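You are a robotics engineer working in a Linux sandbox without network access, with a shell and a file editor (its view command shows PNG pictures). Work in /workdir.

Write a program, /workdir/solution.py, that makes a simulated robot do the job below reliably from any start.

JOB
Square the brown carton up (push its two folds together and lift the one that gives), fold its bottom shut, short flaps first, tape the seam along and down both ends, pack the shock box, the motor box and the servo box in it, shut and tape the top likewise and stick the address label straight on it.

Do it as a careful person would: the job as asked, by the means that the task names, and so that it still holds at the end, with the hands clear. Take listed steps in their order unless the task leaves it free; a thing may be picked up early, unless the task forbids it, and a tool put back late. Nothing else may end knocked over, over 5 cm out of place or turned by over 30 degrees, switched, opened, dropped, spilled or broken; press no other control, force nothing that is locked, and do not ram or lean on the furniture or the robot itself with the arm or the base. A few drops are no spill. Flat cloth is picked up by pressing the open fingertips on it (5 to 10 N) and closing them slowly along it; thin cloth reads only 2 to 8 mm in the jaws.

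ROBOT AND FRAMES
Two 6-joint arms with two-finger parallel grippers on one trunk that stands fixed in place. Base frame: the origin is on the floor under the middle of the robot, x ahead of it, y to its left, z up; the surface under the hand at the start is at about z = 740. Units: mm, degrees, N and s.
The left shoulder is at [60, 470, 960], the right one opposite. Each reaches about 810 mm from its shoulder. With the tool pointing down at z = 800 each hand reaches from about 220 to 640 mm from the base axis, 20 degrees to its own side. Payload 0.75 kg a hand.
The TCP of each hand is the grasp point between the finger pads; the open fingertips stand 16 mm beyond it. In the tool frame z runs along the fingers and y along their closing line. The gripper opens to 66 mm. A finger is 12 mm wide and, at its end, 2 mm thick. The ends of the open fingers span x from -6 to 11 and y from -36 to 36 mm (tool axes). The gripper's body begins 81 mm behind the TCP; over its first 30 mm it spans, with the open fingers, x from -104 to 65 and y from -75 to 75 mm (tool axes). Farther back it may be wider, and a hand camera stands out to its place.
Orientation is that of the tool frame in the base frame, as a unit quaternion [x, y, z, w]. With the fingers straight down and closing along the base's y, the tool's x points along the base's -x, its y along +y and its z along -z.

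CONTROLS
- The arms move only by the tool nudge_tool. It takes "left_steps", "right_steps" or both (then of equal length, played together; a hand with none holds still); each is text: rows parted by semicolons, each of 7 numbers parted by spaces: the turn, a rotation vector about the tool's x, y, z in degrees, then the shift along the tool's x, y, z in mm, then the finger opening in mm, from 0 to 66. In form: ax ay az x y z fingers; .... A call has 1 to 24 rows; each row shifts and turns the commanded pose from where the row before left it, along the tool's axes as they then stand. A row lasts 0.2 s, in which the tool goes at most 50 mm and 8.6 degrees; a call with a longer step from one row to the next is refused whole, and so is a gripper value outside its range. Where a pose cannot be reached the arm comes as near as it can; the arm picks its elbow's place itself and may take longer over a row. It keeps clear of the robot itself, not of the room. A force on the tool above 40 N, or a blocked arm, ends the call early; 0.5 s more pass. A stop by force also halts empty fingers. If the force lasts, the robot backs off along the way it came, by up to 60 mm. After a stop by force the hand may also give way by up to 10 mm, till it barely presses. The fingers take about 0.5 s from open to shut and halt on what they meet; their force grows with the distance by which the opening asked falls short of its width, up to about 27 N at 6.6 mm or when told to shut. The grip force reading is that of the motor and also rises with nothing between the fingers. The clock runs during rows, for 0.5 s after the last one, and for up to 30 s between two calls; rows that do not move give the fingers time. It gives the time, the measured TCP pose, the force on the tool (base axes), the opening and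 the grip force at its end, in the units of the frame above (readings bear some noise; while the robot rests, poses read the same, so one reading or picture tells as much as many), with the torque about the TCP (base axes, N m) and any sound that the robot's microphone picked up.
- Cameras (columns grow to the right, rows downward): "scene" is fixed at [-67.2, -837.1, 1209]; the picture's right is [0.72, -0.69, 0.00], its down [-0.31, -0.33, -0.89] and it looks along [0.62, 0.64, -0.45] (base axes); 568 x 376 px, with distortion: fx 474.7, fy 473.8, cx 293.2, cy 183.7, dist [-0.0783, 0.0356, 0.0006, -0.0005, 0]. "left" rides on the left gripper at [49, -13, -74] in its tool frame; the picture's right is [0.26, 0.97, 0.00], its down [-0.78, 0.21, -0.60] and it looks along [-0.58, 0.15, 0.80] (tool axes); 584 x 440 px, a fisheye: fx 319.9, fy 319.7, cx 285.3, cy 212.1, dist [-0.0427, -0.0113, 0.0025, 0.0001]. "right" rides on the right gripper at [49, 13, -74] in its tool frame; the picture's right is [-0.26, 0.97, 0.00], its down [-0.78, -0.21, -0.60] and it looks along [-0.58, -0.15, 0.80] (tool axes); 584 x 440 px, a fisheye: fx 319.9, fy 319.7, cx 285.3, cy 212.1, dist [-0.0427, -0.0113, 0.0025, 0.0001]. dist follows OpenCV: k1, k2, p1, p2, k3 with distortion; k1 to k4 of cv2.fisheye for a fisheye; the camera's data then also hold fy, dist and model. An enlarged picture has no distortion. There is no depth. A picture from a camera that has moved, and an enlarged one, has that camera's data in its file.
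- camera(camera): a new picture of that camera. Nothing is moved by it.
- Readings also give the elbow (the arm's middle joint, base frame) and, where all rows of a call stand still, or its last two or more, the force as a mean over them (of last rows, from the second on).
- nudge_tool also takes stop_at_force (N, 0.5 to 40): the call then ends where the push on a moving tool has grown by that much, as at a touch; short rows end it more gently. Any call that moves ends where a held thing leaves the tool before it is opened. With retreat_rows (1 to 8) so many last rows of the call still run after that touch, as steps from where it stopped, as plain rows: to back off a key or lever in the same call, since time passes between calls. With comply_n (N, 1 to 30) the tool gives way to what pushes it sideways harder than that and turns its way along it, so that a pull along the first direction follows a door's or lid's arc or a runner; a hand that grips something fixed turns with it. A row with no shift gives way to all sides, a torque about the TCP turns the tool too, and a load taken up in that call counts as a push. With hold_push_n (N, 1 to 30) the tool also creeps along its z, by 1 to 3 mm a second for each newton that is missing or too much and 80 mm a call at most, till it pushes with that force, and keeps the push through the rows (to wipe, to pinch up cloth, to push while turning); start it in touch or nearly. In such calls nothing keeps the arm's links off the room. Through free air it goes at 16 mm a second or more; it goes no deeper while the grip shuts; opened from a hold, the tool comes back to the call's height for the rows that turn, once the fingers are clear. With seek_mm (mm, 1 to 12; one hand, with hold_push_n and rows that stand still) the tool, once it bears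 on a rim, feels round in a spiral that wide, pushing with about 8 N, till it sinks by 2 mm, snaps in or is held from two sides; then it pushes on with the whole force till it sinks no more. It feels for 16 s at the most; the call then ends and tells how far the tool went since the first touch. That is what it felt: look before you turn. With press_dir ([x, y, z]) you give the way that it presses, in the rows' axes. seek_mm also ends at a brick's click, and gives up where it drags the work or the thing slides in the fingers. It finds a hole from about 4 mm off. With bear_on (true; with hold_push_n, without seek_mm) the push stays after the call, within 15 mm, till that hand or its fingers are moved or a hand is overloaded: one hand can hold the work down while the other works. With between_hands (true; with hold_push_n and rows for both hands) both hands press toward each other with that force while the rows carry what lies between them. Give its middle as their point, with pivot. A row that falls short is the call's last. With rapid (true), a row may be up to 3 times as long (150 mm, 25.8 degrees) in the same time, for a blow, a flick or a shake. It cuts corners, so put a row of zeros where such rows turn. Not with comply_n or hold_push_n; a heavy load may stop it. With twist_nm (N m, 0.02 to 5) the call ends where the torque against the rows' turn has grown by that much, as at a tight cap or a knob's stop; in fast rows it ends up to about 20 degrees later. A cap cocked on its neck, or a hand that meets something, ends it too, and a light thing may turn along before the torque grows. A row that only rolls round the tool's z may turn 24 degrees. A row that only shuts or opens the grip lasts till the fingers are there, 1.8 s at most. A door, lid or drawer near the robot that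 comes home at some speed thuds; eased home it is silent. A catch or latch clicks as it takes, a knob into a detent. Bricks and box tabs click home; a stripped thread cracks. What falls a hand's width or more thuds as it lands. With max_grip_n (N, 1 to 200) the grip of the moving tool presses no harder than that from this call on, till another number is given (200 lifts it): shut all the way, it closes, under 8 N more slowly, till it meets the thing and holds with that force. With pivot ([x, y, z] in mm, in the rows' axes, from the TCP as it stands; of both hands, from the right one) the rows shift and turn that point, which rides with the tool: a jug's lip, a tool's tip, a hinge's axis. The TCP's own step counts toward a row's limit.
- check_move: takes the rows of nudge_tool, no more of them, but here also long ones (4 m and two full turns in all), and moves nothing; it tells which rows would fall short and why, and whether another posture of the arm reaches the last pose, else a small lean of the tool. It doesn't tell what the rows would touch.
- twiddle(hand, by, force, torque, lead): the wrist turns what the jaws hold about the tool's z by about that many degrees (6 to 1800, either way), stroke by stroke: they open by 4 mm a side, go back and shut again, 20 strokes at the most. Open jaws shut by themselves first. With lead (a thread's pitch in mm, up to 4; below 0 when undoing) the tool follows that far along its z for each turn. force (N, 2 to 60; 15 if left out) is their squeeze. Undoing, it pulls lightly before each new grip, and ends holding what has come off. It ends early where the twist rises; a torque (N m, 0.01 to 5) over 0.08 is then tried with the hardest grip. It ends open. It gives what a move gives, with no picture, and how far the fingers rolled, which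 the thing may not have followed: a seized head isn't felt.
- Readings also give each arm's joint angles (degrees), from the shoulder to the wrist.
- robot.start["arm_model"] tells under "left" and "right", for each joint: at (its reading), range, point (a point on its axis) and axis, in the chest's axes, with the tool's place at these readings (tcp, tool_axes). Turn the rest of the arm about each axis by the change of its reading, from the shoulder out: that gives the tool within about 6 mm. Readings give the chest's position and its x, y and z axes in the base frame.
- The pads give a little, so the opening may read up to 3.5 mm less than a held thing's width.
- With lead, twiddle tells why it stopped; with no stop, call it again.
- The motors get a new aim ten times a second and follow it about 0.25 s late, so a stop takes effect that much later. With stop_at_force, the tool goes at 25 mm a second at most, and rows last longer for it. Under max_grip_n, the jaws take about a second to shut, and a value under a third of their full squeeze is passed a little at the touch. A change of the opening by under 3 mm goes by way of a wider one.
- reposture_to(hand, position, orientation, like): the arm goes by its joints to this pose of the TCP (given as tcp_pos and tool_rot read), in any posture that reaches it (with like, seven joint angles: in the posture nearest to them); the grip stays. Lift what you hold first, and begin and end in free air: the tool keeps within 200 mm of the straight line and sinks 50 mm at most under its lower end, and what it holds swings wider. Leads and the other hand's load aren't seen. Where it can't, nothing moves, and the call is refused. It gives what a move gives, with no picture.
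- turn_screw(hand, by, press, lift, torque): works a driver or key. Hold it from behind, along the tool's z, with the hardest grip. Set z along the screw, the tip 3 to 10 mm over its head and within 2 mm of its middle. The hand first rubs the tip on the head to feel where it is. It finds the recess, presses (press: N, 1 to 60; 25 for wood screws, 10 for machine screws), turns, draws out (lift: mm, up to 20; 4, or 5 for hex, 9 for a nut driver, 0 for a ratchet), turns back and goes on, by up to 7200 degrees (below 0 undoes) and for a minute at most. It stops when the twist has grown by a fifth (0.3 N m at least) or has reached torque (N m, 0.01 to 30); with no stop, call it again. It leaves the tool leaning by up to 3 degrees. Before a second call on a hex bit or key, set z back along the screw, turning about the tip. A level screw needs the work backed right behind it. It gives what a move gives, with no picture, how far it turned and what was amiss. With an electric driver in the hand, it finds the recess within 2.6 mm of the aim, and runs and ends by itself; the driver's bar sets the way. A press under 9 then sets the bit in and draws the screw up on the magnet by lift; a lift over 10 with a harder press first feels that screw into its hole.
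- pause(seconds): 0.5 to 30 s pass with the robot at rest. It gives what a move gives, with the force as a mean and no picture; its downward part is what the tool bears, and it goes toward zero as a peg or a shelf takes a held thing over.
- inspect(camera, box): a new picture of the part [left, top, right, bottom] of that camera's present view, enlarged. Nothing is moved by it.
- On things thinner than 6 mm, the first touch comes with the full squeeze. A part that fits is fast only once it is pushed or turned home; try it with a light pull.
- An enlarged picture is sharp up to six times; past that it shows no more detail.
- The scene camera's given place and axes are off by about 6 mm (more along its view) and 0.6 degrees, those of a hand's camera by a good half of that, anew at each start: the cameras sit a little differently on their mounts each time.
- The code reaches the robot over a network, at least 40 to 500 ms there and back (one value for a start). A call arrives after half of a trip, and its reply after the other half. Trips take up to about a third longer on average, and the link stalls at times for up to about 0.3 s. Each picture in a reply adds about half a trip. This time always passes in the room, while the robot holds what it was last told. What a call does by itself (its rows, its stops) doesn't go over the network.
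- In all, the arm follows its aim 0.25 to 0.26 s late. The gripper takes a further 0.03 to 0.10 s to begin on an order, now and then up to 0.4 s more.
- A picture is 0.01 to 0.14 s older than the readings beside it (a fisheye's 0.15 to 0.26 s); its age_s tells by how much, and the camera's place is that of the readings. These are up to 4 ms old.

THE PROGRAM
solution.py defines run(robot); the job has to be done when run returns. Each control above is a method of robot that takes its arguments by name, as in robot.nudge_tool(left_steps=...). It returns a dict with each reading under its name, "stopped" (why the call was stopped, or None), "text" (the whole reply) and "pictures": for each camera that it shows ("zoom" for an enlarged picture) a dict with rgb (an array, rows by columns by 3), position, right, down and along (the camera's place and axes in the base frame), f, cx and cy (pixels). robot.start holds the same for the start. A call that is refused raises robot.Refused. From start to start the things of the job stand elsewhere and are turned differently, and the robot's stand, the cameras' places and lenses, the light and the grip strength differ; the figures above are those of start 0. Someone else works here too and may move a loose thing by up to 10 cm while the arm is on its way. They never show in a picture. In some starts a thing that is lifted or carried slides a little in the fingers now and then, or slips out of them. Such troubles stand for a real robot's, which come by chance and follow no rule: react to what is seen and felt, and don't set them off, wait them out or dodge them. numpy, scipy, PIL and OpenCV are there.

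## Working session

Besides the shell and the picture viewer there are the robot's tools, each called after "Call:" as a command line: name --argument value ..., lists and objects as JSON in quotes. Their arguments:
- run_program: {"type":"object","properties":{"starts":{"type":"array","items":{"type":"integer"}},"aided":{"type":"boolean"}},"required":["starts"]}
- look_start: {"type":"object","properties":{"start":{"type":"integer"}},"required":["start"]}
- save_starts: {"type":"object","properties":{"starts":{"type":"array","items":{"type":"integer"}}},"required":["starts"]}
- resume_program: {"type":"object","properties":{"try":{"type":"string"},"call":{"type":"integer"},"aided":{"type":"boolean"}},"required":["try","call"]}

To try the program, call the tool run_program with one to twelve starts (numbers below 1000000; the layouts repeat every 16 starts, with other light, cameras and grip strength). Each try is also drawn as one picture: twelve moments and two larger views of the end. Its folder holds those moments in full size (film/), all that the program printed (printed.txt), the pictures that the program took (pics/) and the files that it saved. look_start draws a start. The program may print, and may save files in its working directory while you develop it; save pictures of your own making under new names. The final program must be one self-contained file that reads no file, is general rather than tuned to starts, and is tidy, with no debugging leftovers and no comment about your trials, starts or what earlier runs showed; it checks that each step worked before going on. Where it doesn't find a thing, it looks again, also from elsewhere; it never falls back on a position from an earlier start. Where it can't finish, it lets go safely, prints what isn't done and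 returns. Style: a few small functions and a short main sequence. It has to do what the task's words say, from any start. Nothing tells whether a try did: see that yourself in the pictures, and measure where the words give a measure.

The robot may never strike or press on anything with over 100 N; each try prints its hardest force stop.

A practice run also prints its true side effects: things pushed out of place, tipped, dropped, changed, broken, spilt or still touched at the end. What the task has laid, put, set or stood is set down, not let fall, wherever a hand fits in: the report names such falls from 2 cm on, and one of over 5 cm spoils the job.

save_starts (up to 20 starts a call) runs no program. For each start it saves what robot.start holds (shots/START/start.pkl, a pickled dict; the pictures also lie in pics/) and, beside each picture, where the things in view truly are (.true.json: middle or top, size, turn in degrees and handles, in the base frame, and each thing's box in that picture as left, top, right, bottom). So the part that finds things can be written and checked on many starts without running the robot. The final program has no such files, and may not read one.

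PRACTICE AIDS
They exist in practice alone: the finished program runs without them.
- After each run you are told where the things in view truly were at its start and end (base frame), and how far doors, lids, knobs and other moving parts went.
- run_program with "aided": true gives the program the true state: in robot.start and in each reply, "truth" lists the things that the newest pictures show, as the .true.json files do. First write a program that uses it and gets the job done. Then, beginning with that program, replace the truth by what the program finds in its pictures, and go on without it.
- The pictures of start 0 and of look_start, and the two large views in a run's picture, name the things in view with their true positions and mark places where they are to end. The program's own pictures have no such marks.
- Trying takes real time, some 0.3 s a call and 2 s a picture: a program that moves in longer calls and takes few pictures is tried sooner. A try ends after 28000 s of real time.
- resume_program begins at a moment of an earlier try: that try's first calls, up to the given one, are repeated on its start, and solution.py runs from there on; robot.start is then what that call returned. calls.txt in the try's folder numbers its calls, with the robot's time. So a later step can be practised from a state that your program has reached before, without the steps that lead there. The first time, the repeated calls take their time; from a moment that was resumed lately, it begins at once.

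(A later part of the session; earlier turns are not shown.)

```bash
cd /workdir && sed -n 1,420p src/job.py
```

```text
# ---------------------------------------------------------------- the bench

UPSIDE_DOWN, UPRIGHT = 171, 101    # the height of the standing carton's upper creases
GUN_WEIGHT = 4
NEAR, FAR = 1, -1    # its long sides, and their places among its flaps
TRUNK = 178, 0, 840    # just off the upper front edge of the robot's trunk
# The room that things take, as the opposite corners of blocks.
BULK = {"tape gun": [((-65, -12, -50), (65, 12, 45)), ((72, -24, -50), (174, 78, 57)), ((160, -45, -50), (250, 15, 54))],
        "address label": [((-57, -40, -50), (0, 40, 76)), ((-34, -60, -50), (86, 60, 76))],
        "open carton": [((-160, -75, -150), (160, 75, 55)), ((-108, -143, -150), (108, 90, 60))],
        **{name: [((-a / 2, -b / 2, -50), (a / 2, b / 2, c + 6))] for name, (_, a, b, c) in BOXES.items()}}
# For the first look round, by the left and the right hand: a place on the table, how to point, and from how far.
SURVEY = [(((400, 130), (-45, 0, 0), 430), ((500, -500), (0, 0, 0), 400)),
          (((540, 80), (-15, 40, -90), 380), ((440, -270), (20, 0, 0), 430)),
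          (((400, 130), (-20, 20, 0), 330), ((520, -250), (0, 40, -90), 330)),
          (((540, 90), (-10, 35, 90), 350), ((440, -270), (50, 20, -170), 430)),
          (((440, -200), (-60, 25, 0), 430), ((520, -80), (50, 25, 0), 430)),
          (((440, -200), (-64, 50, 90), 430), ((440, -270), (90, 20, 0), 430)),
          (((420, -150), (-76, 55, 180), 430), ((440, -270), (95, 45, 90), 430))]


def gripper(gap):
    """Points on the hand's rail, camera, motor, wrist and finger roots."""
    return np.vstack([block((-35, 17), range(-75, 76, 25), (-112, -88)), block((62,), (-24, 24), (-106, -82)),
                      block((-107,), (-22, 22), (-148, -108)), block((-30, 30), (-30, 30), (-240, -170)),
                      block((-30, 30), np.linspace(-1, 1, 5) * (24 + gap / 2), (-66,))])


def sight(arm, target, R, distance, lean=1.0):
    """The pose from which the hand's camera has target between the fingertips or, with less lean, ahead of them."""
    camera = np.array([46, 13 * arm.signs[0], -90])
    return Pose(target + R @ (distance * unit(camera * (lean, lean, 1)) - camera), R, 66)


class Bench(Rig):
    """Keeps track of where things are. The carton's frame has x along the seam, to the left, and y toward the robot."""

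    def __init__(self, robot):
        super().__init__(robot)
        self.places, self.views = {}, []
        self.gun_home = self.work = self.carton = self.skew = self.flaps = None

    def clearance(self, points, but=None):
        least = 1000
        for name in BULK.keys() & self.places.keys() - {but}:
            inside = self.places[name].inverse().at(points)
            least = min(least, *(np.maximum(low - inside, inside - high).max(1).min() for low, high in BULK[name]))
        return least

    def merit(self, arm, path):
        points = np.vstack([pose.at(gripper(pose.gap or 0)) for pose in path])
        return min(arm.ease(path), self.clearance(points), (points - TRUNK)[:, ::2].max(1).min(), points[:, 2].min() - TABLE, 14)

    def choose(self, arm, paths, enough=14):
        """The first of paths that is clear enough of the joints' ends and of the things around, or else the best."""
        rated = []
        for path in paths:
            rated.append((path, self.merit(arm, path)))
            if rated[-1][1] >= enough:
                break
        return best(rated)[0]

    def see(self, *arms):
        self.wait(0.5)
        self.views = [View(self.robot.camera(camera=arm.name)["pictures"][arm.name], arm) for arm in arms]
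        return self.views

    def look_round(self):
        views = []
        for pair in SURVEY:
            self.travel({arm: [sight(arm, (*place, TABLE), pointing(*way), distance)]
                         for arm, (place, way, distance) in zip(self.arms, pair)})
            views += self.see(*self.arms)
        return views

    def survey(self):
        """Calibrate the arms, find the things, and pick a place for the carton where each hand reaches one end."""
        views = self.look_round()
        require(calibrate(self.arms, views, find_flat(views[1::2])[0]) < 1.5, "the hands' views do not agree")
        for name, finder in FINDERS.items():
            numbers, quality = finder(views)
            require(quality > 0.15, f"the {name} is not in sight")
            self.places[name] = placed(*numbers)
        self.gun_home = self.places["tape gun"]
        label, boxes = self.places["address label"].p, min(self.places[name].p[1] for name in BOXES)
        y = max(min(label[1] - 200, boxes - 280, -225), self.gun_home.p[1] + 268, -278)
        self.work = placed(np.clip(label[0] - 145, 360, 375), y, 116)

    def find(self, name, arm, roll=0):
        """Look at a thing afresh, from above, and from elsewhere if need be."""
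        last = self.places[name]
        target = last.at((60, 10, 30) if name == "tape gun" else (0, 0, 30))
        aim = heading(target - arm.shoulder)
        for swing, more in ((0, 0), (25, 90), (-25, 90)):
            distance = more + (300 if name in BOXES else 380)
            self.travel({arm: self.choose(arm, ([sight(arm, target, pointing(aim + swing + skew, tilt, roll), distance, 0.7)]
                                                for tilt in range(roll // 9, 70, 10) for skew in (0, 20, -20)))})
            numbers, quality = FINDERS[name](self.see(arm), None if swing else last.p)
            if quality > 0.6:
                self.places[name] = placed(*numbers)
                return self.places[name]
        raise Failed(f"the {name} is not in sight")

    def end(self, arm, carton=None):
        """The middle of the upper crease at the arm's end of the carton, with x pointing inward."""
        return (carton or self.carton) @ Pose(R=turn(Z, 180 * (arm is self.left))) @ Pose(-104 * X)

    def locate(self, *arms):
        """Look at the standing carton from its ends, and measure its place, its skew and its flaps."""
        arms, height = arms or self.arms, self.carton.p[2] - TABLE
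        guess = np.array([*self.carton.p[:2], self.carton.yaw, 0, *self.flaps])
        spread = (30, 30, 15, 4 if len(arms) > 1 else 1, 15, 15, 15, 15)
        for distance, shifts in ((420, (0,)), (520, (0, 70, -70))):
            self.travel({arm: self.choose(arm, ([sight(arm, self.carton.p, self.end(arm).R @ pointing(skew, tilt, 180), distance, 0.8)]
                                                for tilt in (66, 74, 58) for skew in (0, -15, 15, -30, -45))) for arm in arms})
            views = self.see(*arms)
            numbers, quality = best(fit(views, lambda n: standing_carton(n, height), guess + np.r_[x, y, np.zeros(6)], spread, 60)
                                    for x in shifts for y in shifts)
            if quality > 0.5:
                self.carton, self.skew, self.flaps = placed(*numbers[:3], TABLE + height), numbers[3], numbers[4:]
                return
        raise Failed("the carton does not stand as it should")

    def park(self, arm):
        side = arm.signs[0]
        self.travel({arm: [Pose((340, -60 - 440 * side, 1020), pointing(10 * side - 15, 20), 66)]})

    def let_go(self, arm):
        """Lower what the hand holds till it rests, open the fingers and draw back."""
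        if arm.goal.gap == 0 and arm.pose.gap > 1.5:
            self.set_down(arm, TABLE + 12)
        self.grip(arm, min(max(arm.pose.gap, 0) + 12, 66))
        outs = [arm.goal + (Z * 20 - arm.goal.R[:, 2] * back) for back in (45, 15, -10)]
        self.move({arm: self.choose(arm, ([out, out + Z * rise] for rise in (120, 70, 20) for out in outs), 5)}, 15)
        self.agree(arm)

    def attempt(self, step, *arms, times=3):
        """Do a step; when it fails, get the hands clear and begin it again."""
        for left in reversed(range(times)):
            try:
                return step()
            except Failed as why:
                print("Trouble:", why)
                for arm in arms or self.arms:
                    self.let_go(arm)
                if not left:
                    raise


# ---------------------------------------------------------------- squaring the carton up

def pressing(bench, arm, sheet, spots):
    """A pose in which the fingertips, as wide apart as can be, press on one of these spots of the flat carton."""
    return bench.choose(arm, ([Pose(spot, pointing(heading(spot - arm.shoulder) + skew, tilt), gap)] for gap in (66, 24)
                              for spot in sheet.at(spots) for tilt in (0, 20, 32, 41, 47) for skew in (0, 20, -20)), 5)[0]


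def slide_into_reach(bench):
    """Drag the flat carton to where the right hand gets at its near edge and the left hand at its left fold."""
    arm = bench.right
    rim = block(range(-126, 127, 42), (-181, 181), (0,))
    goal = max((placed(455, y, -3) for y in range(-180, -340, -10)), key=lambda place: min(bench.clearance(place.at(rim)), 20))
    for _ in range(4):
        sheet = bench.find("flat carton", arm)
        if abs(sheet.p - goal.p).max() < 15 and abs(sheet.yaw - goal.yaw) < 7:
            return sheet
        hand = sheet.inverse() @ pressing(bench, arm, sheet, [(0, -10, 10)])
        bench.travel({arm: [sheet @ hand + Z * 70, goal @ hand]})
        bench.move({arm: sheet @ hand}, 12)
        bench.move({arm: [sheet @ hand] * 3 + [goal @ hand] * 2}, 8, 3, {arm: 3.5 * unit(goal.p - sheet.p) - 7 * Z})
        bench.move({arm: [arm.goal, arm.goal + Z * 70]}, 20)
    raise Failed("the flat carton does not slide")


def pinch_upper_flap(bench, height):
    """Hook the upper of the near flaps up with a fingertip, then pinch it by its crease. Returns the left fold."""
    left, right = bench.arms
    sheet = slide_into_reach(bench)
    hold = pressing(bench, left, sheet, [(-20, 70, 9), (-70, 80, 9), (-70, 110, 9), (-75, 130, 9), (-75, 150, 9)])

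    def at_edge(x, z):
        return sheet @ Pose((x, -68, z), pointing(0, 52, -90)) @ Pose(35 * Y * np.sign(pointing(0, 52, -90)[2, 1]), gap=66)

    def on_flap(out, angle, tilt, gap):
        return sheet @ Pose((-51 - out * cos(angle), -68, 10.5 + out * sin(angle)), pointing(0, tilt, -90), gap)

    bench.travel({left: [hold + Z * 90, hold], right: [at_edge(-142, 100), at_edge(-142, 0), on_flap(70, 58, 36, 0)]})
    bench.move({left: hold, right: at_edge(-142, 12)}, 14)
    bench.move({left: [hold] * 5, right: at_edge(-142, -5)}, 3, push={left: -18 * Z})
    table = (right.pose.p - right.goal.p)[2] - 5
    bench.move({right: [at_edge(-142, table + height), at_edge(-120, table + height)]}, 4)
    bench.grip(right, 0)
    bench.check_hold(right, 1, 7.5, "flap")
    bench.move({right: [on_flap(68, 18, 52, 0), on_flap(67, 30, 48, 0), on_flap(66, 45, 42, 0), on_flap(66, 62, 33, 0)]}, 6)
    bench.wait(3)
    bench.check_hold(right, 1, 4.5, "flap")
    bench.grip(right, 24)
    bench.move({right: [on_flap(55, 55, 40, 24), on_flap(35, 42, 48, 24), on_flap(15, 45, 50, 20)]}, 6)
    bench.grip(right, 0)
    bench.check_hold(right, 1, 4.5, "flap")
    bench.move({left: [hold, hold + Z * 70, hold + (-80, 200, 200)]}, 25)
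    return sheet @ Pose(182 * Y, turn(Z, 2))


def square_up(bench, height):
    """Stand the flat carton on one fold and push the other toward it till the tube opens, then stand it on end."""
    arm = bench.right
    bench.park(bench.left)
    fold = pinch_upper_flap(bench, height)

    def holding(foot, raised, opened, slant):
        across, normal = turn(X, opened - raised) @ -Y, turn(X, opened - raised) @ Z
        ahead = X * cos(slant) - normal * sin(slant)
        return fold @ Pose(foot + turn(X, -raised) @ Y * -152 + across * 98 - X * 51 - ahead * 15, axes(ahead, across))

    foot = np.array([0, -150, 3])
    bench.move({arm: [holding(foot * k / 8 + Z * min(24, 14 * k), 2 + 13.5 * k, 2, max(10, 40 - 6 * k)) for k in range(1, 9)]}, 25, 6)
    bench.move({arm: [holding(foot, 110 + 0.35 * a, a, max(10, a - 124)) for a in (2, 20, 45, 75, 105, 130, 144)]}, 10, 4)
    bench.wait(7)
    bench.move({arm: [holding(foot, 152, 120, 15), holding(foot, 142, 90, 15), holding(foot + Z * 60, 130, 90, 15)]}, 20)
    bench.check_hold(arm, 1, 4.5, "carton")
    hand = Pose((7, -76, 65), axes(-Z * cos(10) + Y * sin(10), -X))
    way = [Pose(bench.work.p + (15 + a, 0, 125 * cos(a) + 75 * sin(a) + 60 + a * 0.1), turn(Z, 105 - a / 6) @ turn(X, -a)) @ hand
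           for a in (90, 70, 50, 30, 15, 0)]
    bench.move({arm: way}, 20)
    bench.set_down(arm, TABLE + 185)
    bench.check_hold(arm, 1, 4.5, "carton")
    bench.grip(arm, 34)
    bench.move({arm: way[-1] + Z * 40}, 20)
    bench.carton, bench.flaps = placed(*bench.work.p[:2] + (15, 0), 105, TABLE + UPSIDE_DOWN), np.array([0, 0, 0, -15.0])
    bench.locate()


# ---------------------------------------------------------------- flaps

def fork(side, angle, gap, tilt):
    """From an end of the carton: the fingers on both faces of a long flap that is folded in by angle."""
    return Pose((0, 75 * side, 3.5), turn(X, angle * side)) @ Pose((30, 0, 52), pointing(0, tilt, 180), gap)


def on_short(angle, out):
    """From an end of the carton: a point on the outer face of the short flap."""
    return turn(Y, angle) @ (-4, 0, out)


def fold_short_flaps(bench):
    """Fold both short flaps in, and crease each well past shut so that it stays down."""
    left, right = bench.arms
    bench.locate()
    carton, ends = bench.carton, {arm: bench.end(arm) for arm in bench.arms}

    def poke(arm, angle, out, tilt):
        return Pose(ends[arm].at(on_short(angle, out)) - carton.R @ Y * 12, carton.R @ turn(X, -10) @ pointing(0, tilt, 90), 0)

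    def arc(flap):
        start = min(flap, 30) - 26
        return [(start + 20, 150), (start, 100), (start, 62), (start / 2, 60), (0, 60), (30, 58), (60, 55), (92, 52)]

    def backing(out, z):
        return ends[left] @ Pose((-3 - out, 12, z), pointing(-12, 48, 180), 0)

    paths = {left: bench.choose(left, ([ends[left] @ Pose(on_short(*spot), pointing(skew, tilt, 180), 0) for spot in arc(bench.flaps[0])]
                                       for tilt in (50, 58, 66) for skew in (-12, -22))),
             right: [poke(right, *spot, 52 - max(0, spot[0] - 80)) for spot in arc(bench.flaps[2])]}
    bench.travel(paths)
    bench.move({arm: path[1:3] for arm, path in paths.items()}, 20)
    bench.move({arm: path[3:5] for arm, path in paths.items()}, 10)
    bench.move({arm: path[5:] for arm, path in paths.items()}, 8, push={left: -7 * Z, right: -5 * Z})
    bench.move({right: [poke(right, 110, 50, 30), poke(right, 130, 48, 15), poke(right, 152, 45, 0)]}, 8, push={right: carton.R @ (-5, 0, -5)})
    bench.wait(8)
    bench.move({right: [poke(right, 110, 50, 10), poke(right, 70, 60, 10)]}, 15)
    bench.move({left: [left.goal + Z * 50] + [Pose(backing(*spot).p, left.goal.R) for spot in ((30, 40), (20, -35), (0, -35))]}, 15)
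    bench.move({right: [right.goal + Z * 45, poke(left, 30, 70, 40)]})
    bench.move({right: [poke(left, *spot) for spot in ((60, 56, 38), (92, 52, 34), (110, 50, 30), (130, 48, 30), (146, 45, 25))]},
               8, push={right: carton.R @ (5, 0, -5)})
    bench.wait(8)
    bench.move({right: [poke(left, 110, 50, 30), poke(left, 70, 60, 35), poke(left, 45, 140, 35)],
                left: Pose(backing(60, 10).p, left.goal.R)}, 15)
    bench.flaps[::2] = 90
    bench.locate()
    require(min(bench.flaps[::2]) > 60, "a short flap has sprung back")


def bend_long_flap(bench, side, yaw, angle, tilts):
    """Pinch a long flap, bring the carton to its place by it, and roll it in by angle. Returns the way to let go."""
    arm, start = bench.right, bench.flaps[side]
    placed_anew = placed(*bench.work.p[:2], yaw, bench.carton.p[2])
    here, there = bench.end(arm), bench.end(arm, placed_anew)

    def way(tilt):
        path = [here @ fork(side, start, (66 if start < 20 else 40) * part, tilt) for part in (1, 0.75, 0.5, 0.3, 0.15, 0, 0)]
        path += [here @ fork(side, start * part, 0, tilt) for part in (0.7, 0.35, 0)]
        path += [there @ fork(side, angle * part, 0, tilt) for part in (0, 0.25, 0.5, 0.75, 1, 0.8)]
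        path += [there @ fork(side, angle * 0.75, 18, tilt) @ Pose(-back * Z, gap=18) for back in (0, 68)]
        return [path[0] + (Z * up - path[0].R[:, 2] * 62) for up in (50, 0)] + path

    path = bench.choose(arm, map(way, tilts))
    bench.travel({arm: path})
    bench.move({arm: path[1:9]}, 18)
    bench.check_hold(arm, 1, 6, "flap")
    bench.move({arm: path[9:13]}, 8, 4)
    bench.move({arm: path[13:17]}, 8, 5, {arm: -4 * Z})
    bench.wait(6)
    bench.check_hold(arm, 1, 8, "flap")
    bench.carton, bench.flaps[side] = placed_anew, angle
    return path[17:]


def hold_long_flaps_shut(bench):
    """Fold the long flaps, and hold them down with the left hand's fingers astride the seam."""
    left, right = bench.arms
    bench.move({right: bend_long_flap(bench, NEAR, 100, 76, (70, 62, 78))}, 12, 5)
    bench.flaps[NEAR] = 42
    bench.locate()
    release = bend_long_flap(bench, FAR, bench.work.yaw, 76, (70, 62, 78))
    bench.locate(left)
    spots = (-40, -16, 100), (35, -16, 75), (48, -16, 48), (50, 0, 27), (50, 0, 11)
    path = bench.choose(left, ([bench.end(left) @ Pose(spot, pointing(0, tilt), 62) for spot in spots] for tilt in (48, 54, 60, 65)))
    bench.travel({left: path})
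    bench.move({left: path[1]})
    bench.move({left: path[2:4]}, 6, push={left: -4 * Z})
    bench.move({right: release}, 10, 5)
    bench.move({left: path[4]}, 6, push={left: -16 * Z})
    bench.flaps[:] = 90
    bench.locate(right)
    require(min(bench.flaps) > 60, "a long flap has sprung back")


def spread_flaps(bench):
    """Bend the upper flaps outward, each hand pulling against the other, to make room for packing."""
    left, right = bench.arms

    def hook(angle, out, gap, tilt, roll):
        return Pose(turn(Y, angle) @ Z * out, pointing(0, tilt, roll)) @ Pose(-np.sign(roll) * gap / 2 * Y, gap=gap)

    arc = (10, 150, 66), (22, 65, 66), (0, 58, 66), (-25, 55, 50), (-50, 54, 30), (-80, 53, 30), (-40, 54, 30), (-20, 110, 30)
    paths = {arm: bench.choose(arm, ([bench.end(arm) @ hook(*spot, tilt, roll) for spot in arc]
                                     for tilt in (45, 38, 55) for roll in (90, -90))) for arm in bench.arms}
    bench.travel(paths)
    bench.move({arm: path[1:6] for arm, path in paths.items()}, 9)
    bench.wait(7)
    bench.move({arm: path[6:] for arm, path in paths.items()}, 12)
    bench.flaps[::2] = -44
    bench.locate()
    release = bend_long_flap(bench, NEAR, bench.work.yaw, -22, (48, 42, 58))
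    arc = (15, 130), (28, 60), (0, 55), (-30, 54), (-60, 53), (-85, 52), (-102, 52), (-45, 56), (-20, 130)
    path = bench.choose(left, ([bench.end(left) @ Pose((45, 75, 3.5) + turn(X, angle) @ Z * out, pointing(0, tilt, roll), 0)
                                for angle, out in arc] for tilt in (48, 40, 58, 66) for roll in (180, 0)))
    bench.travel({left: path})
    bench.move({left: path[1:7]}, 8, push={left: -4 * Z})
    bench.wait(7)
    bench.move({left: path[7:]}, 12)
    bench.move({right: release}, 12)
    bench.flaps[1::2] = -9, -63
    bench.locate()
    require(bench.flaps[FAR] < -40, "the far flap has sprung back")


# ---------------------------------------------------------------- taping

def gun_grip(droop, along=0, aside=0):
    """The hand on the gun's handle, in the gun's frame. The gun may droop between the pads, and slide."""
    return Pose((42 + along, 0, aside - 15.7), turn(Y, -droop)) @ Pose((3, 0, -1.3), pointing(0, 0, 180), 0)


def rolling(bench, grip, *spots):
    """Hand poses that put the roller so far along the seam and so high above it, with the gun leaning so much."""
    return [bench.carton @ Pose((along, 0, up + 8), turn(Y, lean) @ axes(Y, -Z)) @ Pose(-ROLLER) @ grip for along, up, lean in spots]


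def raising_gun(bench, place, droop):
    """The hand's way as it raises the gun's handle, from flat on the table to droop, and then lifts the gun."""
    head, grip = place.at((240, 0, 0)), place @ Pose(29 * Z) @ gun_grip(0)
    spots = [head + turn(place.R @ Y, angle) @ (grip.p - head) for angle in np.linspace(0, droop, 5)]
    spots.append(grip.p + Z * 250)
    return bench.choose(bench.right, ([Pose(grip.p + turn(Z, skew) @ (spot - grip.p), turn(Z, skew) @ grip.R) for spot in spots]
                                      for skew in (0, 7, -7)))


def take_gun(bench):
    """Pick the gun up, hang it before the carton's right end and measure how it sits in the hand."""
    left, right = bench.arms
    path = raising_gun(bench, bench.find("tape gun", right, 180), 36)
    bench.travel({right: [path[0].opened(55) + Z * 150] + path})
    bench.move({right: path[0]}, 15)
    bench.grip(right, 0, max_grip_n=12)
    bench.check_hold(right, 12, 26, "tape gun")
    bench.move({right: path[:5]}, 10)
    bench.grip(right, 0, max_grip_n=200)
    bench.move({right: path[5]}, 14, push={right: GUN_WEIGHT * Z})
    numbers = (40, 0, 0)
    for arm, parts in ((right, GUN_SIDE), (left, GUN_FRONT)):
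        path = rolling(bench, gun_grip(*numbers), (-155, 50, -10), (-140, -56, -10), (0, 12, -15), (128, 0, 65), (110, -45, 65))
        bench.travel({right: path}, 25, 6, {right: GUN_WEIGHT * Z})
        numbers, quality = fit(bench.see(arm), lambda n: tape_gun(right.pose @ gun_grip(*n).inverse(), parts), numbers, (15, 8, 5), 100)
        require(quality > 0.1, "the tape gun hangs askew")
    bench.check_hold(right, 12, 26, "tape gun")
    return gun_grip(*numbers)


def run_tape(bench, grip):
    """Roll the tape up the right end, along the seam and down the left end, and tip the blade in to cut it."""
    left, right = bench.arms
    right.point = grip.inverse().at(ROLLER)

    def roll(speed, ahead, down, *spots):
        push = bench.carton.R @ (ahead, 0, GUN_WEIGHT - down)
        bench.move({right: rolling(bench, grip, *spots)}, speed, 4, {right: push}, build=0.5)
        return bench

    roll(15, 0, 0, (-150, 45, -10), (-145, -56, -10))
    roll(6, 1, 0, (-120, -56, -10))
    force = next((n for n in (3, 4.5, 6, 7.5) if roll(5, n, 0, *[(-120, -56, -10)] * 3).heard("rip")), 0)
    require(force, "the tape does not take on the carton")
    roll(5, force + 1.5, -2, *[(-120, -54, -10)] * 3)
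    roll(5, force + 1.5, -2, (-120, -2, -10))
    roll(3, 1, 6, (-116, 8, -13), (-100, 10, -16))
    roll(6, 1, 6, (0, 10, -15))
    aside = bench.choose(left, ([bench.end(left) @ Pose((26, 58, up), pointing(skew, tilt)) @ Pose(33 * Y, gap=66) for up in (31, 9)]
                                for skew in (-22, -12) for tilt in (50, 58, 65)))
```

```bash
cd /workdir && sed -n 420,580p src/job.py
```

```text
                                for skew in (-22, -12) for tilt in (50, 58, 65)))
    bench.move({left: [left.goal + Z * 22, aside[0]]}, 10)
    bench.move({left: aside[1]}, 8, push={left: -16 * Z})
    roll(6, 2, 6, (50, 10, 5), (100, 10, 45))
    roll(4, 0, 3, (127, 10, 60))
    roll(4, 0, 0, (129, 0, 65))
    roll(2, -7, 0, (118, -2, 65))
    roll(4, -7, 0, (118, -44, 65))
    cut = any(roll(5, -6, 0, (118, -44, lean)).heard("snap") for lean in (50, 42, 35, 28, 21))
    roll(6, 0, 0, (160, -40, 35))
    roll(20, 0, 0, (160, 45, 25), (0, 60, 0), (-180, 80, -10))
    require(cut, "the tape was not cut cleanly")


def put_gun_back(bench):
    arm = bench.right
    arm.point = np.zeros(3)
    path = raising_gun(bench, bench.gun_home, 45)[::-1]
    bench.travel({arm: path}, 25, 6, {arm: GUN_WEIGHT * Z})
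    bench.move({arm: path[1:]}, 10)
    bench.grip(arm, 55)
    bench.move({arm: arm.goal + Z * 200})
    bench.places["tape gun"] = bench.gun_home


def seal(bench):
    hold_long_flaps_shut(bench)
    run_tape(bench, bench.attempt(lambda: take_gun(bench), bench.right))
    put_gun_back(bench)
    bench.move({bench.left: [bench.left.goal, bench.left.goal + (-5, 12, 30), bench.left.goal + (-30, 70, 100)]}, 15)
    bench.locate()
    require(min(bench.flaps) > 70, "the tape does not hold the flaps")


# ---------------------------------------------------------------- turning over, packing, labelling

def turn_over(bench):
    """Squeeze the carton's ends between the hands and roll it away from the robot, a quarter turn at a time."""
    left, right = bench.arms
    lifts = [(0, 0), (0, 14)] + [(angle, 16) for angle in range(15, 91, 15)] + [(90, 0)]
    middles = [start.toward(bench.work, a / 90) @ Pose(Z * (low * cos(a) + high * sin(a) + up), turn(X, a))
               for start, low, high in ((bench.carton + Z * -UPSIDE_DOWN, 112, 77), (bench.work, 77, 67)) for a, up in lifts]
    paths = {arm: bench.choose(arm, ([bench.end(arm, middle @ Pose(R=turn(X, -lead))) @ Pose(-7 * X, pointing(0, tilt, roll), 20)
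                                      for middle in middles] for lead in (48, 55, 41) for tilt in tilts))
             for arm, roll, tilts in ((left, 0, (35, 45, 55, 62)), (right, 180, (47, 40, 54)))}

    def inward(arm, k):
        return unit(middles[k].p - paths[arm][k].p)

    def apart(out, *ks):
        return {arm: [path[k] + -out * inward(arm, k) for k in ks] for arm, path in paths.items()}

    bench.travel({arm: [way[0] + Z * 90] + paths[arm] for arm, way in apart(50, 0).items()})
    for ks, approach in ((range(9), ()), (range(9, 18), (7, 6, 5, 4, 11, 10))):
        bench.move(apart(24, *approach, ks[0]), 15)
        bench.move(apart(0, ks[0]), 5)
        bench.move(apart(0, *[ks[0]] * 3, *ks), 8, 4, {arm: 9 * inward(arm, 4) for arm in paths})
        bench.move(apart(0, *[ks[-1]] * 3))
        bench.move(apart(28, ks[-1]), 12)
    bench.move({arm: arm.goal + Z * 60 for arm in paths}, 15)
    bench.travel({arm: [way[0] + Z * 100] for arm, way in apart(40, 4).items()})
    bench.carton, bench.flaps = bench.work + Z * UPRIGHT, np.zeros(4)
    bench.locate()


def at_box(bench, arm, name, place, tilts=(4, 10, 16)):
    """The way down to a box, with the fingers across it."""
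    place = place @ Pose(R=turn(Z, 180 * (place.R[:, 0] @ (place.p - arm.shoulder) < 0)))
    return bench.choose(arm, ([place @ Pose((8 * (arm is bench.right), 0, 15), pointing(0, tilt)) @ Pose(-up * Z, gap=BOXES[name][2] + 18)
                               for up in (90, 0)] for tilt in tilts))


def take_box(bench, arm, name, path):
    width = BOXES[name][2]
    bench.travel({arm: path})
    bench.move({arm: path[1]}, 14)
    bench.grip(arm, 0)
    bench.check_hold(arm, width - 6, width + 3, name)
    bench.move({arm: arm.goal @ Pose(-60 * Z)}, 15)
    bench.check_hold(arm, width - 6, width + 3, name)


def bring_box_nearer(bench, name):
    """The left hand sets a box down on a free spot that the right hand reaches."""
    left, right = bench.arms
    _, length, width, _ = BOXES[name]
    bench.park(right)
    place = bench.find(name, left)
    room = block(np.linspace(-length / 2, length / 2, 5), (-width / 2 - 20, 0, width / 2 + 20), (0,))

    def merit(spot):
        return min(bench.clearance(spot.at(room), name), bench.merit(right, at_box(bench, right, name, spot)))

    spots = [placed(x, y, yaw) for y in range(-50, 90, 20) for x in range(330, 480, 20) for yaw in (-60, -90, -30)]
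    spots = [spot for spot in spots if bench.clearance(spot.at(room), name) > 0 and np.hypot(*(spot.p - right.shoulder)[:2]) < 635]
    require(spots, f"there is no room to hand the {name} over")
    spot = max(spots, key=merit)
    path = bench.choose(left, (at_box(bench, left, name, place, [tilt]) + at_box(bench, left, name, spot, [tilt]) for tilt in (12, 20, 28)))
    take_box(bench, left, name, path)
    bench.move({left: [path[3] @ Pose(-up * Z) for up in (60, 0)]}, 16)
    bench.grip(left, width + 18)
    bench.places[name] = spot
    bench.move({left: path[2]})


def pack(bench, name, along, lean):
    """Put a box in the carton, so far along it, with the hand leaning away from the nearer end."""
    arm, width = bench.right, BOXES[name][2]
    bench.places["open carton"] = bench.carton
    if bench.merit(arm, at_box(bench, arm, name, bench.places[name])) < 5:
        bring_box_nearer(bench, name)
    bench.locate()
    bench.park(bench.left)
    take_box(bench, arm, name, at_box(bench, arm, name, bench.find(name, arm)))
    spots = (0, 215, 0), (0.8 * along, 130, lean), (along, 70, lean), (along, 17 + width / 2 * sin(abs(lean)), lean)
    way = [bench.carton @ Pose((x, -8, z - UPRIGHT), turn(Y, slant) @ pointing(-90, 4)) for x, z, slant in spots]
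    bench.move({arm: [arm.goal @ Pose(-80 * Z), (arm.goal @ Pose(-145 * Z)).toward(way[0], 0.2), way[0]]}, 25)
    bench.move({arm: way}, 12, 4)
    bench.check_hold(arm, width - 6, width + 3, name)
    bench.grip(arm, width + 9)
    bench.move({arm: way[::-1]}, 20)
    del bench.places[name], bench.places["open carton"]


def stick_label(bench):
    """The left hand peels the label off by its overhang and lays it along the carton; the right presses it down."""
    left, right = bench.arms
    bench.park(right)
    feeder, top = bench.find("address label", left), bench.end(left) @ Pose((100, 18, 7))
    peel = (-100, 100, 40), (-85, 0, 40), (-47, 0, 40), (-47, 0, 20), (-47, 0, 0), (-47, 0, 0), (-44, 30, 0), (-35, 70, 0), (-35, 150, 0)
    lay = (-28, 120, 0), (-28, 55, 0), (-36, 40, 3), (-43, 20, 7), (-46, 5, 10)
    path = bench.choose(left, ([feeder @ Pose((x, 0, 75 + z), pointing(skew, 77, roll), gap) for x, z, gap in peel]
                               + [top @ Pose((x, 0, z), turn(Y, dip) @ pointing(skew, 77, roll), 0) for x, z, dip in lay]
                               for skew in (0, -20, 20, -32) for roll in (90, -90)))

    def dab(x, up):
        return top @ Pose((x, 0, up), pointing(180, 35), 30)

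    def press(*places):
        for x in places:
            bench.move({right: [right.goal + Z * 15, dab(x, 15)]}, 12)
            bench.move({right: dab(x, 0)}, 5, push={right: -6 * Z})

    bench.travel({left: path})
    bench.move({left: path[1]})
    bench.move({left: path[2:9]}, 8)
    bench.travel({left: path[9:]}, 20)
    bench.move({left: path[10:]}, 6)
    bench.travel({right: [dab(90, 70), dab(-48, 0)]})
    press(45, 10)
    bench.grip(left, 8)
    bench.move({left: left.goal + top.R @ (-40, 0, 3)}, 5)
    bench.move({left: left.goal + top.R @ (-60, 0, 80)})
    press(-20, -48)
    bench.move({right: [right.goal + Z * 20, dab(40, 120)]}, 15)
    bench.locate()
```

```bash
cd /workdir && cat src/vision.py && cat src/dbg.py src/e1.py src/e2.py
```

```text
# ---------------------------------------------------------------- seeing

# Ranges of hue (degrees) and strength in the plane of log(red / green) and log(blue / green).
COLOURS = {"card": (-70, -42, 0.19, 0.68), "amber": (-72, -49, 0.6, 1.6), "taped card": (-72, -42, 0.19, 1.6),
           "red": (-22, 10, 0.55, 3), "purple": (35, 85, 0.25, 3), "blue": (110, 165, 0.3, 3), "green": (-175, -115, 0.27, 3)}
BOXES = {"shock box": ("blue", 120, 42, 24), "motor box": ("green", 76, 42, 42), "servo box": ("purple", 62, 46, 32)}


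def morph(mask, operation, size):
    return cv2.morphologyEx(np.uint8(mask), operation, cv2.getStructuringElement(cv2.MORPH_ELLIPSE, (size, size)))


class View:
    """A hand camera's picture, white-balanced on its greys."""

    def __init__(self, picture, arm):
        self.arm, self.angles = arm, arm.angles
        self.given = Pose(picture["position"], axes(picture["along"], picture["right"]))
        self.focus, self.middle = np.array([picture["f"], picture["fy"]]), np.array([picture["cx"], picture["cy"]])
        self.slants = np.linspace(0, 1.5, 300)
        self.radii = self.slants * np.polyval([*picture["dist"][::-1], 1], self.slants ** 2)
        self.rgb = np.ascontiguousarray(picture["rgb"], np.uint8)
        smooth = cv2.GaussianBlur(np.float32(self.rgb), (0, 0), 0.8)
        tint = np.log((smooth[..., ::2] + 4) / (smooth[..., 1:2] + 4))
        grey = (abs(tint).max(2) < 0.2) & (smooth[..., 1] > 70)
        grey[0, 0] = True
        tint -= np.median(tint[grey], 0)
        self.light = smooth.max(2) / max(np.median(smooth.max(2)[grey]), 70)
        self.hue, self.strength = heading(tint.T).T, np.linalg.norm(tint, axis=2)
        dark = morph((self.light < 0.5) & (self.strength < 0.22), cv2.MORPH_OPEN, 7)
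        self.rim = np.pad(np.zeros_like(dark[4:-4, 4:-4]), 4, constant_values=1) > 0
        self.hands = (morph(dark, cv2.MORPH_DILATE, 9) > 0) | self.rim
        self.place()

    def place(self):
        self.pose = self.arm.correction(self.angles) @ self.given @ self.arm.mount

    @functools.cache
    def mask(self, colour):
        white = (self.light > 1.22) & (self.strength < 0.3)
        if colour == "white":
            return morph(morph(white & (self.strength < 0.15), cv2.MORPH_CLOSE, 15), cv2.MORPH_OPEN, 9)
        low, high, weak, strong = COLOURS[colour]
        mask = (low < self.hue) & (self.hue < high) & (weak < self.strength) & (self.strength < strong)
        mask = morph(mask & (self.light > 0.12), cv2.MORPH_OPEN, 5 if "card" in colour else 3)
        if colour in ("blue", "green", "purple"):
            mask |= morph(mask, cv2.MORPH_DILATE, 41) & white & ((self.strength < 0.12) | (abs(self.hue + 55) > 40))
        return morph(mask, cv2.MORPH_CLOSE, 9 if "card" in colour else 5)

    def hidden(self, colour):
        """Where an outline may be cut off. The label lies on something as dark as the hands."""
        return self.rim if colour == "white" else self.hands

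    def rays(self, pixels):
        """The directions, in the camera's axes, in which pixels look."""
        off = (np.reshape(pixels, (-1, 2)) - self.middle) / self.focus
        radius = np.linalg.norm(off, axis=1, keepdims=True) + 1e-9
        slant = np.interp(radius, self.radii, self.slants)
        return np.column_stack([off / radius * np.sin(slant), np.cos(slant)])

    def pixels(self, points):
        ahead = self.pose.inverse().at(points)
        aside = np.linalg.norm(ahead[..., :2], axis=-1, keepdims=True) + 1e-9
        radius = np.interp(np.arctan2(aside, ahead[..., 2:]), self.slants, self.radii)
        return ahead[..., :2] / aside * radius * self.focus + self.middle

    def sample(self, image, points):
        """The values of image where it shows a grid of points."""
        return cv2.remap(np.float32(image), np.float32(self.pixels(points)), None, cv2.INTER_LINEAR)

    def misses(self, rays, solids):
        """By how many pixels each ray passes outside the convex solids."""
        least = np.ones(len(rays))
        for solid in solids:
            corners = (solid - self.pose.p) @ self.pose.R
            sides = np.cross(corners[:, None], corners).reshape(-1, 3)
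            sides = sides[((sides @ corners.T).max(1) < 1e-3) & sides.any(1)]
            if len(sides):
                least = np.minimum(least, (rays @ sides.T / np.linalg.norm(sides, axis=1)).max(1))
        return self.focus[0] * least + 0.5

    def outline(self, colour, solids, slack, most=250):
        """Rays along the uncovered edges of the patches of that colour which lie about the solids."""
        found = [np.zeros((0, 3))]
        for patch in cv2.findContours(self.mask(colour), cv2.RETR_EXTERNAL, cv2.CHAIN_APPROX_NONE)[0]:
            rays = self.rays(patch)
            off = self.misses(rays, solids)
            if cv2.contourArea(patch) > 80 and off.min() < 1:
                found.append(rays[(off < slack) & ~self.hidden(colour)[patch[:, 0, 1], patch[:, 0, 0]]])
        rays = np.vstack(found)
        return rays[::1 + len(rays) // most]

    def filled(self, colour, solids):
        """For points within the solids that are in plain view, whether they show that colour."""
        points = np.vstack([0.85 * solid + 0.15 * solid.mean(0) for solid in solids])[None]
        shown = self.sample(morph(self.mask(colour), cv2.MORPH_DILATE, 7), points)[0] > 0.5
        return shown[shown | (self.sample(~self.hidden(colour), points)[0] > 0.5)]


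def soften(errors, scale):
    """Makes least squares care ever less for errors beyond scale."""
    return np.sign(errors) * np.sqrt(np.log1p((errors / scale) ** 2))


def search(views, colour, z, length, width, near=None):
    """The x, y and yaw at which a rectangle of that colour shows best at height z."""
    grid = np.stack(np.meshgrid(np.arange(120, 780, 4.0), np.arange(-850, 520, 4.0), [z]), -1)[:, :, 0]
    shown = sum(view.sample(view.mask(colour), grid) for view in views)
    seen = sum(view.sample(view.mask(colour) | ~view.hidden(colour), grid) for view in views)
    votes = (2 * shown - seen) / (seen + 0.5)
    half = int(np.hypot(length, width) / 8) + 5
    dy, dx = 4 * np.mgrid[-half:half + 1, -half:half + 1]
    found = []
    for yaw in range(-90, 90, 6):
        out = np.maximum(abs(dx * cos(yaw) + dy * sin(yaw)) - length / 2, abs(dy * cos(yaw) - dx * sin(yaw)) - width / 2)
        score = cv2.filter2D(votes, -1, np.float32(1.6 * (out < 0) - 0.6 * (out < 16)), borderType=cv2.BORDER_CONSTANT)
        if near is not None:
            score *= np.linalg.norm(grid[..., :2] - near[:2], axis=2) < 150
        found.append((score.max(), *grid.reshape(-1, 3)[score.argmax(), :2], yaw))
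    return np.array(max(found)[1:])


def fit(views, model, guess, spread, slack=30):
    """Fits the numbers of model, which gives solids by colour, to the outlines in views.

    Returns the numbers and, from 0 to 1, how well the model then agrees with the views."""
    guess, spread = np.array(guess, float), np.array(spread, float)

    def errors(steps):
        solids = model(guess + steps * spread)
        return np.concatenate([view.misses(rays, solids[colour]) for view, colour, rays in sights])

    steps = np.zeros(len(guess))
    for scale in (slack * 0.4, 4, 1.5):
        shown = model(guess + steps * spread).items()
        sights = [(view, colour, view.outline(colour, solids, slack)) for view in views for colour, solids in shown]
        steps = least_squares(lambda s: np.r_[soften(errors(s), scale), s], steps, max_nfev=12).x
        slack = min(slack, 30)
    numbers, left = guess + steps * spread, abs(errors(steps))
    filled = np.concatenate([view.filled(*shape) for view in views for shape in model(numbers).items()])
    return numbers, (left < 3).sum() / (len(left) + 20) * filled.sum() / (len(filled) + 0.1)


def best(fits):
    return max(fits, key=lambda found: found[1])


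def matches(views):
    """For each spot that shows in two views: their numbers and the two rays."""
    finder, spots, pairs = cv2.SIFT_create(1500, contrastThreshold=0.03), [], []
    for i, view in enumerate(views):
        grey = cv2.resize(cv2.cvtColor(view.rgb, cv2.COLOR_RGB2GRAY), None, fx=2, fy=2, interpolation=cv2.INTER_CUBIC)
        points, marks = finder.detectAndCompute(grey, cv2.resize(np.uint8(~view.hands), None, fx=2, fy=2))
        if len(points) < 20:
            continue
        rays = view.rays((cv2.KeyPoint_convert(points) - 0.75) / 2)
        for j, other_rays, other_marks in spots:
            same = [a for a, b in cv2.BFMatcher().knnMatch(marks, other_marks, k=2) if a.distance < 0.7 * b.distance]
            if len(same) >= 15:
                pairs += [(i, j, rays[m.queryIdx], other_rays[m.trainIdx]) for m in same[::1 + len(same) // 60]]
        spots.append((i, rays, marks))
    if len(pairs) < 100:
        raise Failed("too little shows to calibrate the arms")
    return map(np.array, zip(*pairs))


def calibrate(arms, views, flat):
    """Finds the joint offsets and camera mounts with which the views agree and the flat carton lies on the table."""
    first, second, first_rays, second_rays = matches(views)
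    edges = [view.outline("card", flat_carton(flat)["card"], 30, 120) for view in views]
    spread = np.array([1, 0.6, 0.6, 2, 2, 3] + [0.35] * 3 + [3.5] * 3)

    def errors(steps):
        for arm, numbers in zip(arms, steps[3:].reshape(2, -1) * spread):
            arm.offsets, arm.mount = numbers[:6], Pose(numbers[9:], turn(numbers[6:9]))
        for view in views:
            view.place()
        R, p = np.array([view.pose.R for view in views]), np.array([view.pose.p for view in views])
        a, b = np.einsum("nij,nj->ni", R[first], first_rays), np.einsum("nij,nj->ni", R[second], second_rays)
        across = np.cross(p[second] - p[first], [a, b])
        apart = views[0].focus[0] * (across[0] * b).sum(1) / np.sqrt((across ** 2).sum((0, 2)) + 1)
        solids = flat_carton(flat + steps[:3] * 30)["card"]
        return np.concatenate([apart] + [view.misses(rays, solids) / 2 for view, rays in zip(views, edges)])

    steps = np.zeros(27)
    for scale in (15, 4, 1):
        steps = least_squares(lambda s: np.r_[soften(errors(s), scale), s], steps, max_nfev=10).x
    return np.median(abs(errors(steps)))


# ---------------------------------------------------------------- the shapes of the things

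def block(x, y, z):
    return np.array([(a, b, c) for a in x for b in y for c in z], float)


def drum(x, y, radius, z):
    return np.array([(x + radius * cos(a), y + radius * sin(a), c) for a in range(0, 360, 24) for c in z])


# The tape gun, from the middle of its handle: x toward its head, z up as it lies on the table.
ROLLER = np.array([234.5, -32.5, 0])
HANDLE = block((-64, 64), (-9, 9), (-14, 14))
GUN_SIDE = {"red": [HANDLE, drum(123, 26.7, 36.2, (25.5,))]}
GUN_FRONT = {"red": [HANDLE], "amber": [drum(123, 26.7, 50.5, (-24, 24)), block((150, 235), (-10,), (-24, 24)),
                                        drum(*ROLLER[:2], 12, (-24, 24))]}


def tape_gun(pose, parts=GUN_SIDE):
    return {colour: [pose.at(solid) for solid in solids] for colour, solids in parts.items()}


def flat_carton(numbers):
    sheets = [block((-126, 126), (-178, 28), (12.3,)), block((-122.5, 122.5), (28, 176), (10,)),
              block((-50, 50), (-181, 181), (10,)), block((-126, 126), (-28, 178), (3.5,))]
    return {"card": [placed(*numbers).at(sheet) for sheet in sheets]}


def standing_carton(numbers, height):
    """Numbers: x, y, yaw, skew, and how far the left, near, right and far upper flaps are folded in."""
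    place, skew = placed(*numbers[:3]), np.eye(3) + np.outer(Y, X) * sin(numbers[3])
    solids = [block((-108, 108), (-78, 78), (0, height))]
    for k, angle in enumerate(numbers[4:]):
        out, half, z = (76, 103, 3.5) if k % 2 else (106, 72, 0)
        flap = Pose(R=turn(Z, 90 * k)) @ Pose((out, 0, height + z), turn(Y, -angle))
        solids.append(flap.at(block((0,), (-half, half), (0, 74))))
    return {"taped card": [place.at(solid @ skew) for solid in solids]}


def find_flat(views, near=None):
    return fit(views, flat_carton, search(views, "card", TABLE + 10, 250, 360, near), (30, 30, 15))


def find_gun(views, near=None):
    x, y, yaw = search(views, "red", TABLE + 38, 120, 24, near)
    return best(fit(views, lambda n: tape_gun(placed(*n, TABLE + 29)), (x, y, yaw + more), (20, 20, 15)) for more in (0, 180))


def find_label(views, near=None):
    sheet = block((-57, 57), (-38, 38), (75,))
    guess = search(views, "white", TABLE + 75, 114, 76, near)
    return fit(views, lambda n: {"white": [placed(*n).at(sheet)]}, guess, (15, 15, 10), 12)


def find_box(name, views, near=None):
    colour, length, width, height = BOXES[name]
    solid = block((1 - length / 2, length / 2 - 1), (1 - width / 2, width / 2 - 1), (4, height + 2))
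    x, y, yaw = search(views, colour, TABLE + height * 0.8, length, width, near)
    return best(fit(views, lambda n: {colour: [placed(*n).at(solid)]}, (x, y, yaw + more), (20, 20, 40)) for more in (0, 60, -60))


FINDERS = {"flat carton": find_flat, "tape gun": find_gun, "address label": find_label,
           **{name: functools.partial(find_box, name) for name in BOXES}}




# ---- development aids (not part of the final program)
import copy, pickle, sys, time, traceback
np.set_printoptions(precision=1, suppress=True, linewidth=200)
def freeze(o):
    if isinstance(o, Pose): return ("P", o.p.tolist(), np.asarray(o.R).tolist(), None if o.gap is None else float(o.gap))
    if isinstance(o, np.ndarray): return ("A", o.tolist())
    if isinstance(o, dict): return {k: freeze(v) for k, v in o.items()}
    if isinstance(o, (np.floating, np.integer)): return float(o)
    return o
def thaw(o):
    if isinstance(o, tuple) and o and o[0] == "P": return Pose(o[1], np.array(o[2]), o[3])
    if isinstance(o, tuple) and o and o[0] == "A": return np.array(o[1])
    if isinstance(o, dict): return {k: thaw(v) for k, v in o.items()}
    return o
def state(g):
    return freeze({"g": {k: v for k, v in vars(g).items() if k not in ("robot", "arms", "left", "right", "reply", "views")}, **{a.name: vars(a) for a in g.arms}})
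def where(skip=2):
    fr = sys._getframe(skip); out = []
    while fr and fr.f_code.co_name != "main":
        if fr.f_code.co_name not in ("move", "grip", "attempt", "<lambda>", "<genexpr>", "wait", "see", "best", "f", "fit"): out.append(f"{fr.f_code.co_name}:{fr.f_lineno}")
        fr = fr.f_back
    return out
class Spy:
    zoomed = (); cams = {}
    def __init__(s, robot): s.r = robot; s.start = robot.start; s.Refused = robot.Refused; s.n = 0; s.log = []; s.rig = None
    def __getattr__(s, k):
        def f(**kw):
            if k == "reposture_to" and "STATE" in globals() and not s.rig: return
            s.n += 1; g = s.rig; w = where()
            if "DRY" in globals(): s.r.where, s.r.rig = w, g
            r = getattr(s.r, k)(**kw)
            keep = {a: b for a, b in r.items() if a not in ("pictures", "text", "arm_model") and (a != "truth" or r.get("pictures"))}
            keep["extra"] = [l for l in r["text"].split("\n") if "stopped" in l or "reach" in l or "heard" in l]
            s.log.append((s.n, k, {a: "steps" in a or b for a, b in kw.items()}, keep, g and state(g), w))
            if g and k == "nudge_tool" and "DRY" not in globals() and (r["stopped"] or not w[0].startswith("travel") and any(x.split(":")[0] in s.zoomed for x in w[:1])):
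                cam = s.cams.get(w[0].split(":")[0])
                if cam: s.camera(camera=cam)
                else: zoom(g)
            return r
        return f
def zoom(g, P=None, half=190):
    if P is None: P = g.carton.p if g.carton else np.array([450, -260, 800])
    c = SCENE[0] = SCENE[0] or g.robot.start.get("pictures", {}).get("scene") or g.robot.camera(camera="scene")["pictures"]["scene"]
    q = np.array([c["right"], c["down"], c["along"]]) @ (P - np.array(c["position"]))
    u, v, k = c["cx"] + c["f"] * q[0] / q[2], c["cy"] + c["f"] * q[1] / q[2], c["f"] * half / q[2]; H, W = c["rgb"].shape[:2]
    g.robot.inspect(camera="scene", box=[int(b) for b in [max(0, u - 1.4 * k), max(0, v - k), min(W, u + 1.4 * k), min(H, v + k)]])
SCENE = [None]; NOTES = []; SPY = []
def noting(fn, name):
    def f(*a, **k):
        out = fn(*a, **k); NOTES.append((SPY[0].n, name, where(), copy.deepcopy(out))); return out
    return f
def run(robot):
    global fit, calibrate
    if "DRY" not in globals(): fit, calibrate = noting(fit, "fit"), noting(calibrate, "cal")
    spy = Spy(robot); SPY[:] = [spy]; g = Bench(spy); spy.rig = g
    if "STATE" in globals():
        spy.n += STATE[0]; st = thaw(STATE[1]); vars(g).update(st["g"])
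        for a in g.arms: vars(a).update(st[a.name])
        g.read(g.reply)
    Failed.__init__ = lambda e, *a: (NOTES.append((spy.n, "FAIL", where(), a)), Exception.__init__(e, *a))[1]
    try: main(g)
    except Failed as e: print("FAILED", e)
    except Exception: print("FAILED", traceback.format_exc())
    finally:
        if "DRY" not in globals(): zoom(g); pickle.dump((spy.log, NOTES), open("log.pkl", "wb")); print(" " * 2700)
def main(g):
    g.robot.zoomed=("pinch_upper_flap","square_up","fold_short_flaps","bend_long_flap","hold_long_flaps_shut","roll","quarter_turn","spread_flaps","pack","stick_label"); g.robot.cams={"pinch_upper_flap":"right"}
    g.survey(); g.attempt(lambda:square_up(g,3),times=2); fold_short_flaps(g); seal(g); turn_over(g); spread_flaps(g)
    for a in (("shock box",-60,12),("motor box",-6,0),("servo box",59,-12)): g.attempt(lambda:pack(g,*a))
    fold_short_flaps(g); seal(g); stick_label(g)
def main(g):
    global slide_into_reach
    g.robot.zoomed=("pinch_upper_flap",); g.robot.cams={"pinch_upper_flap":"right"}
    slide_into_reach=lambda b:b.places["flat carton"]
    try: pinch_upper_flap(g,3)
    finally: g.wait(1); print(g.right.pose.gap)
```

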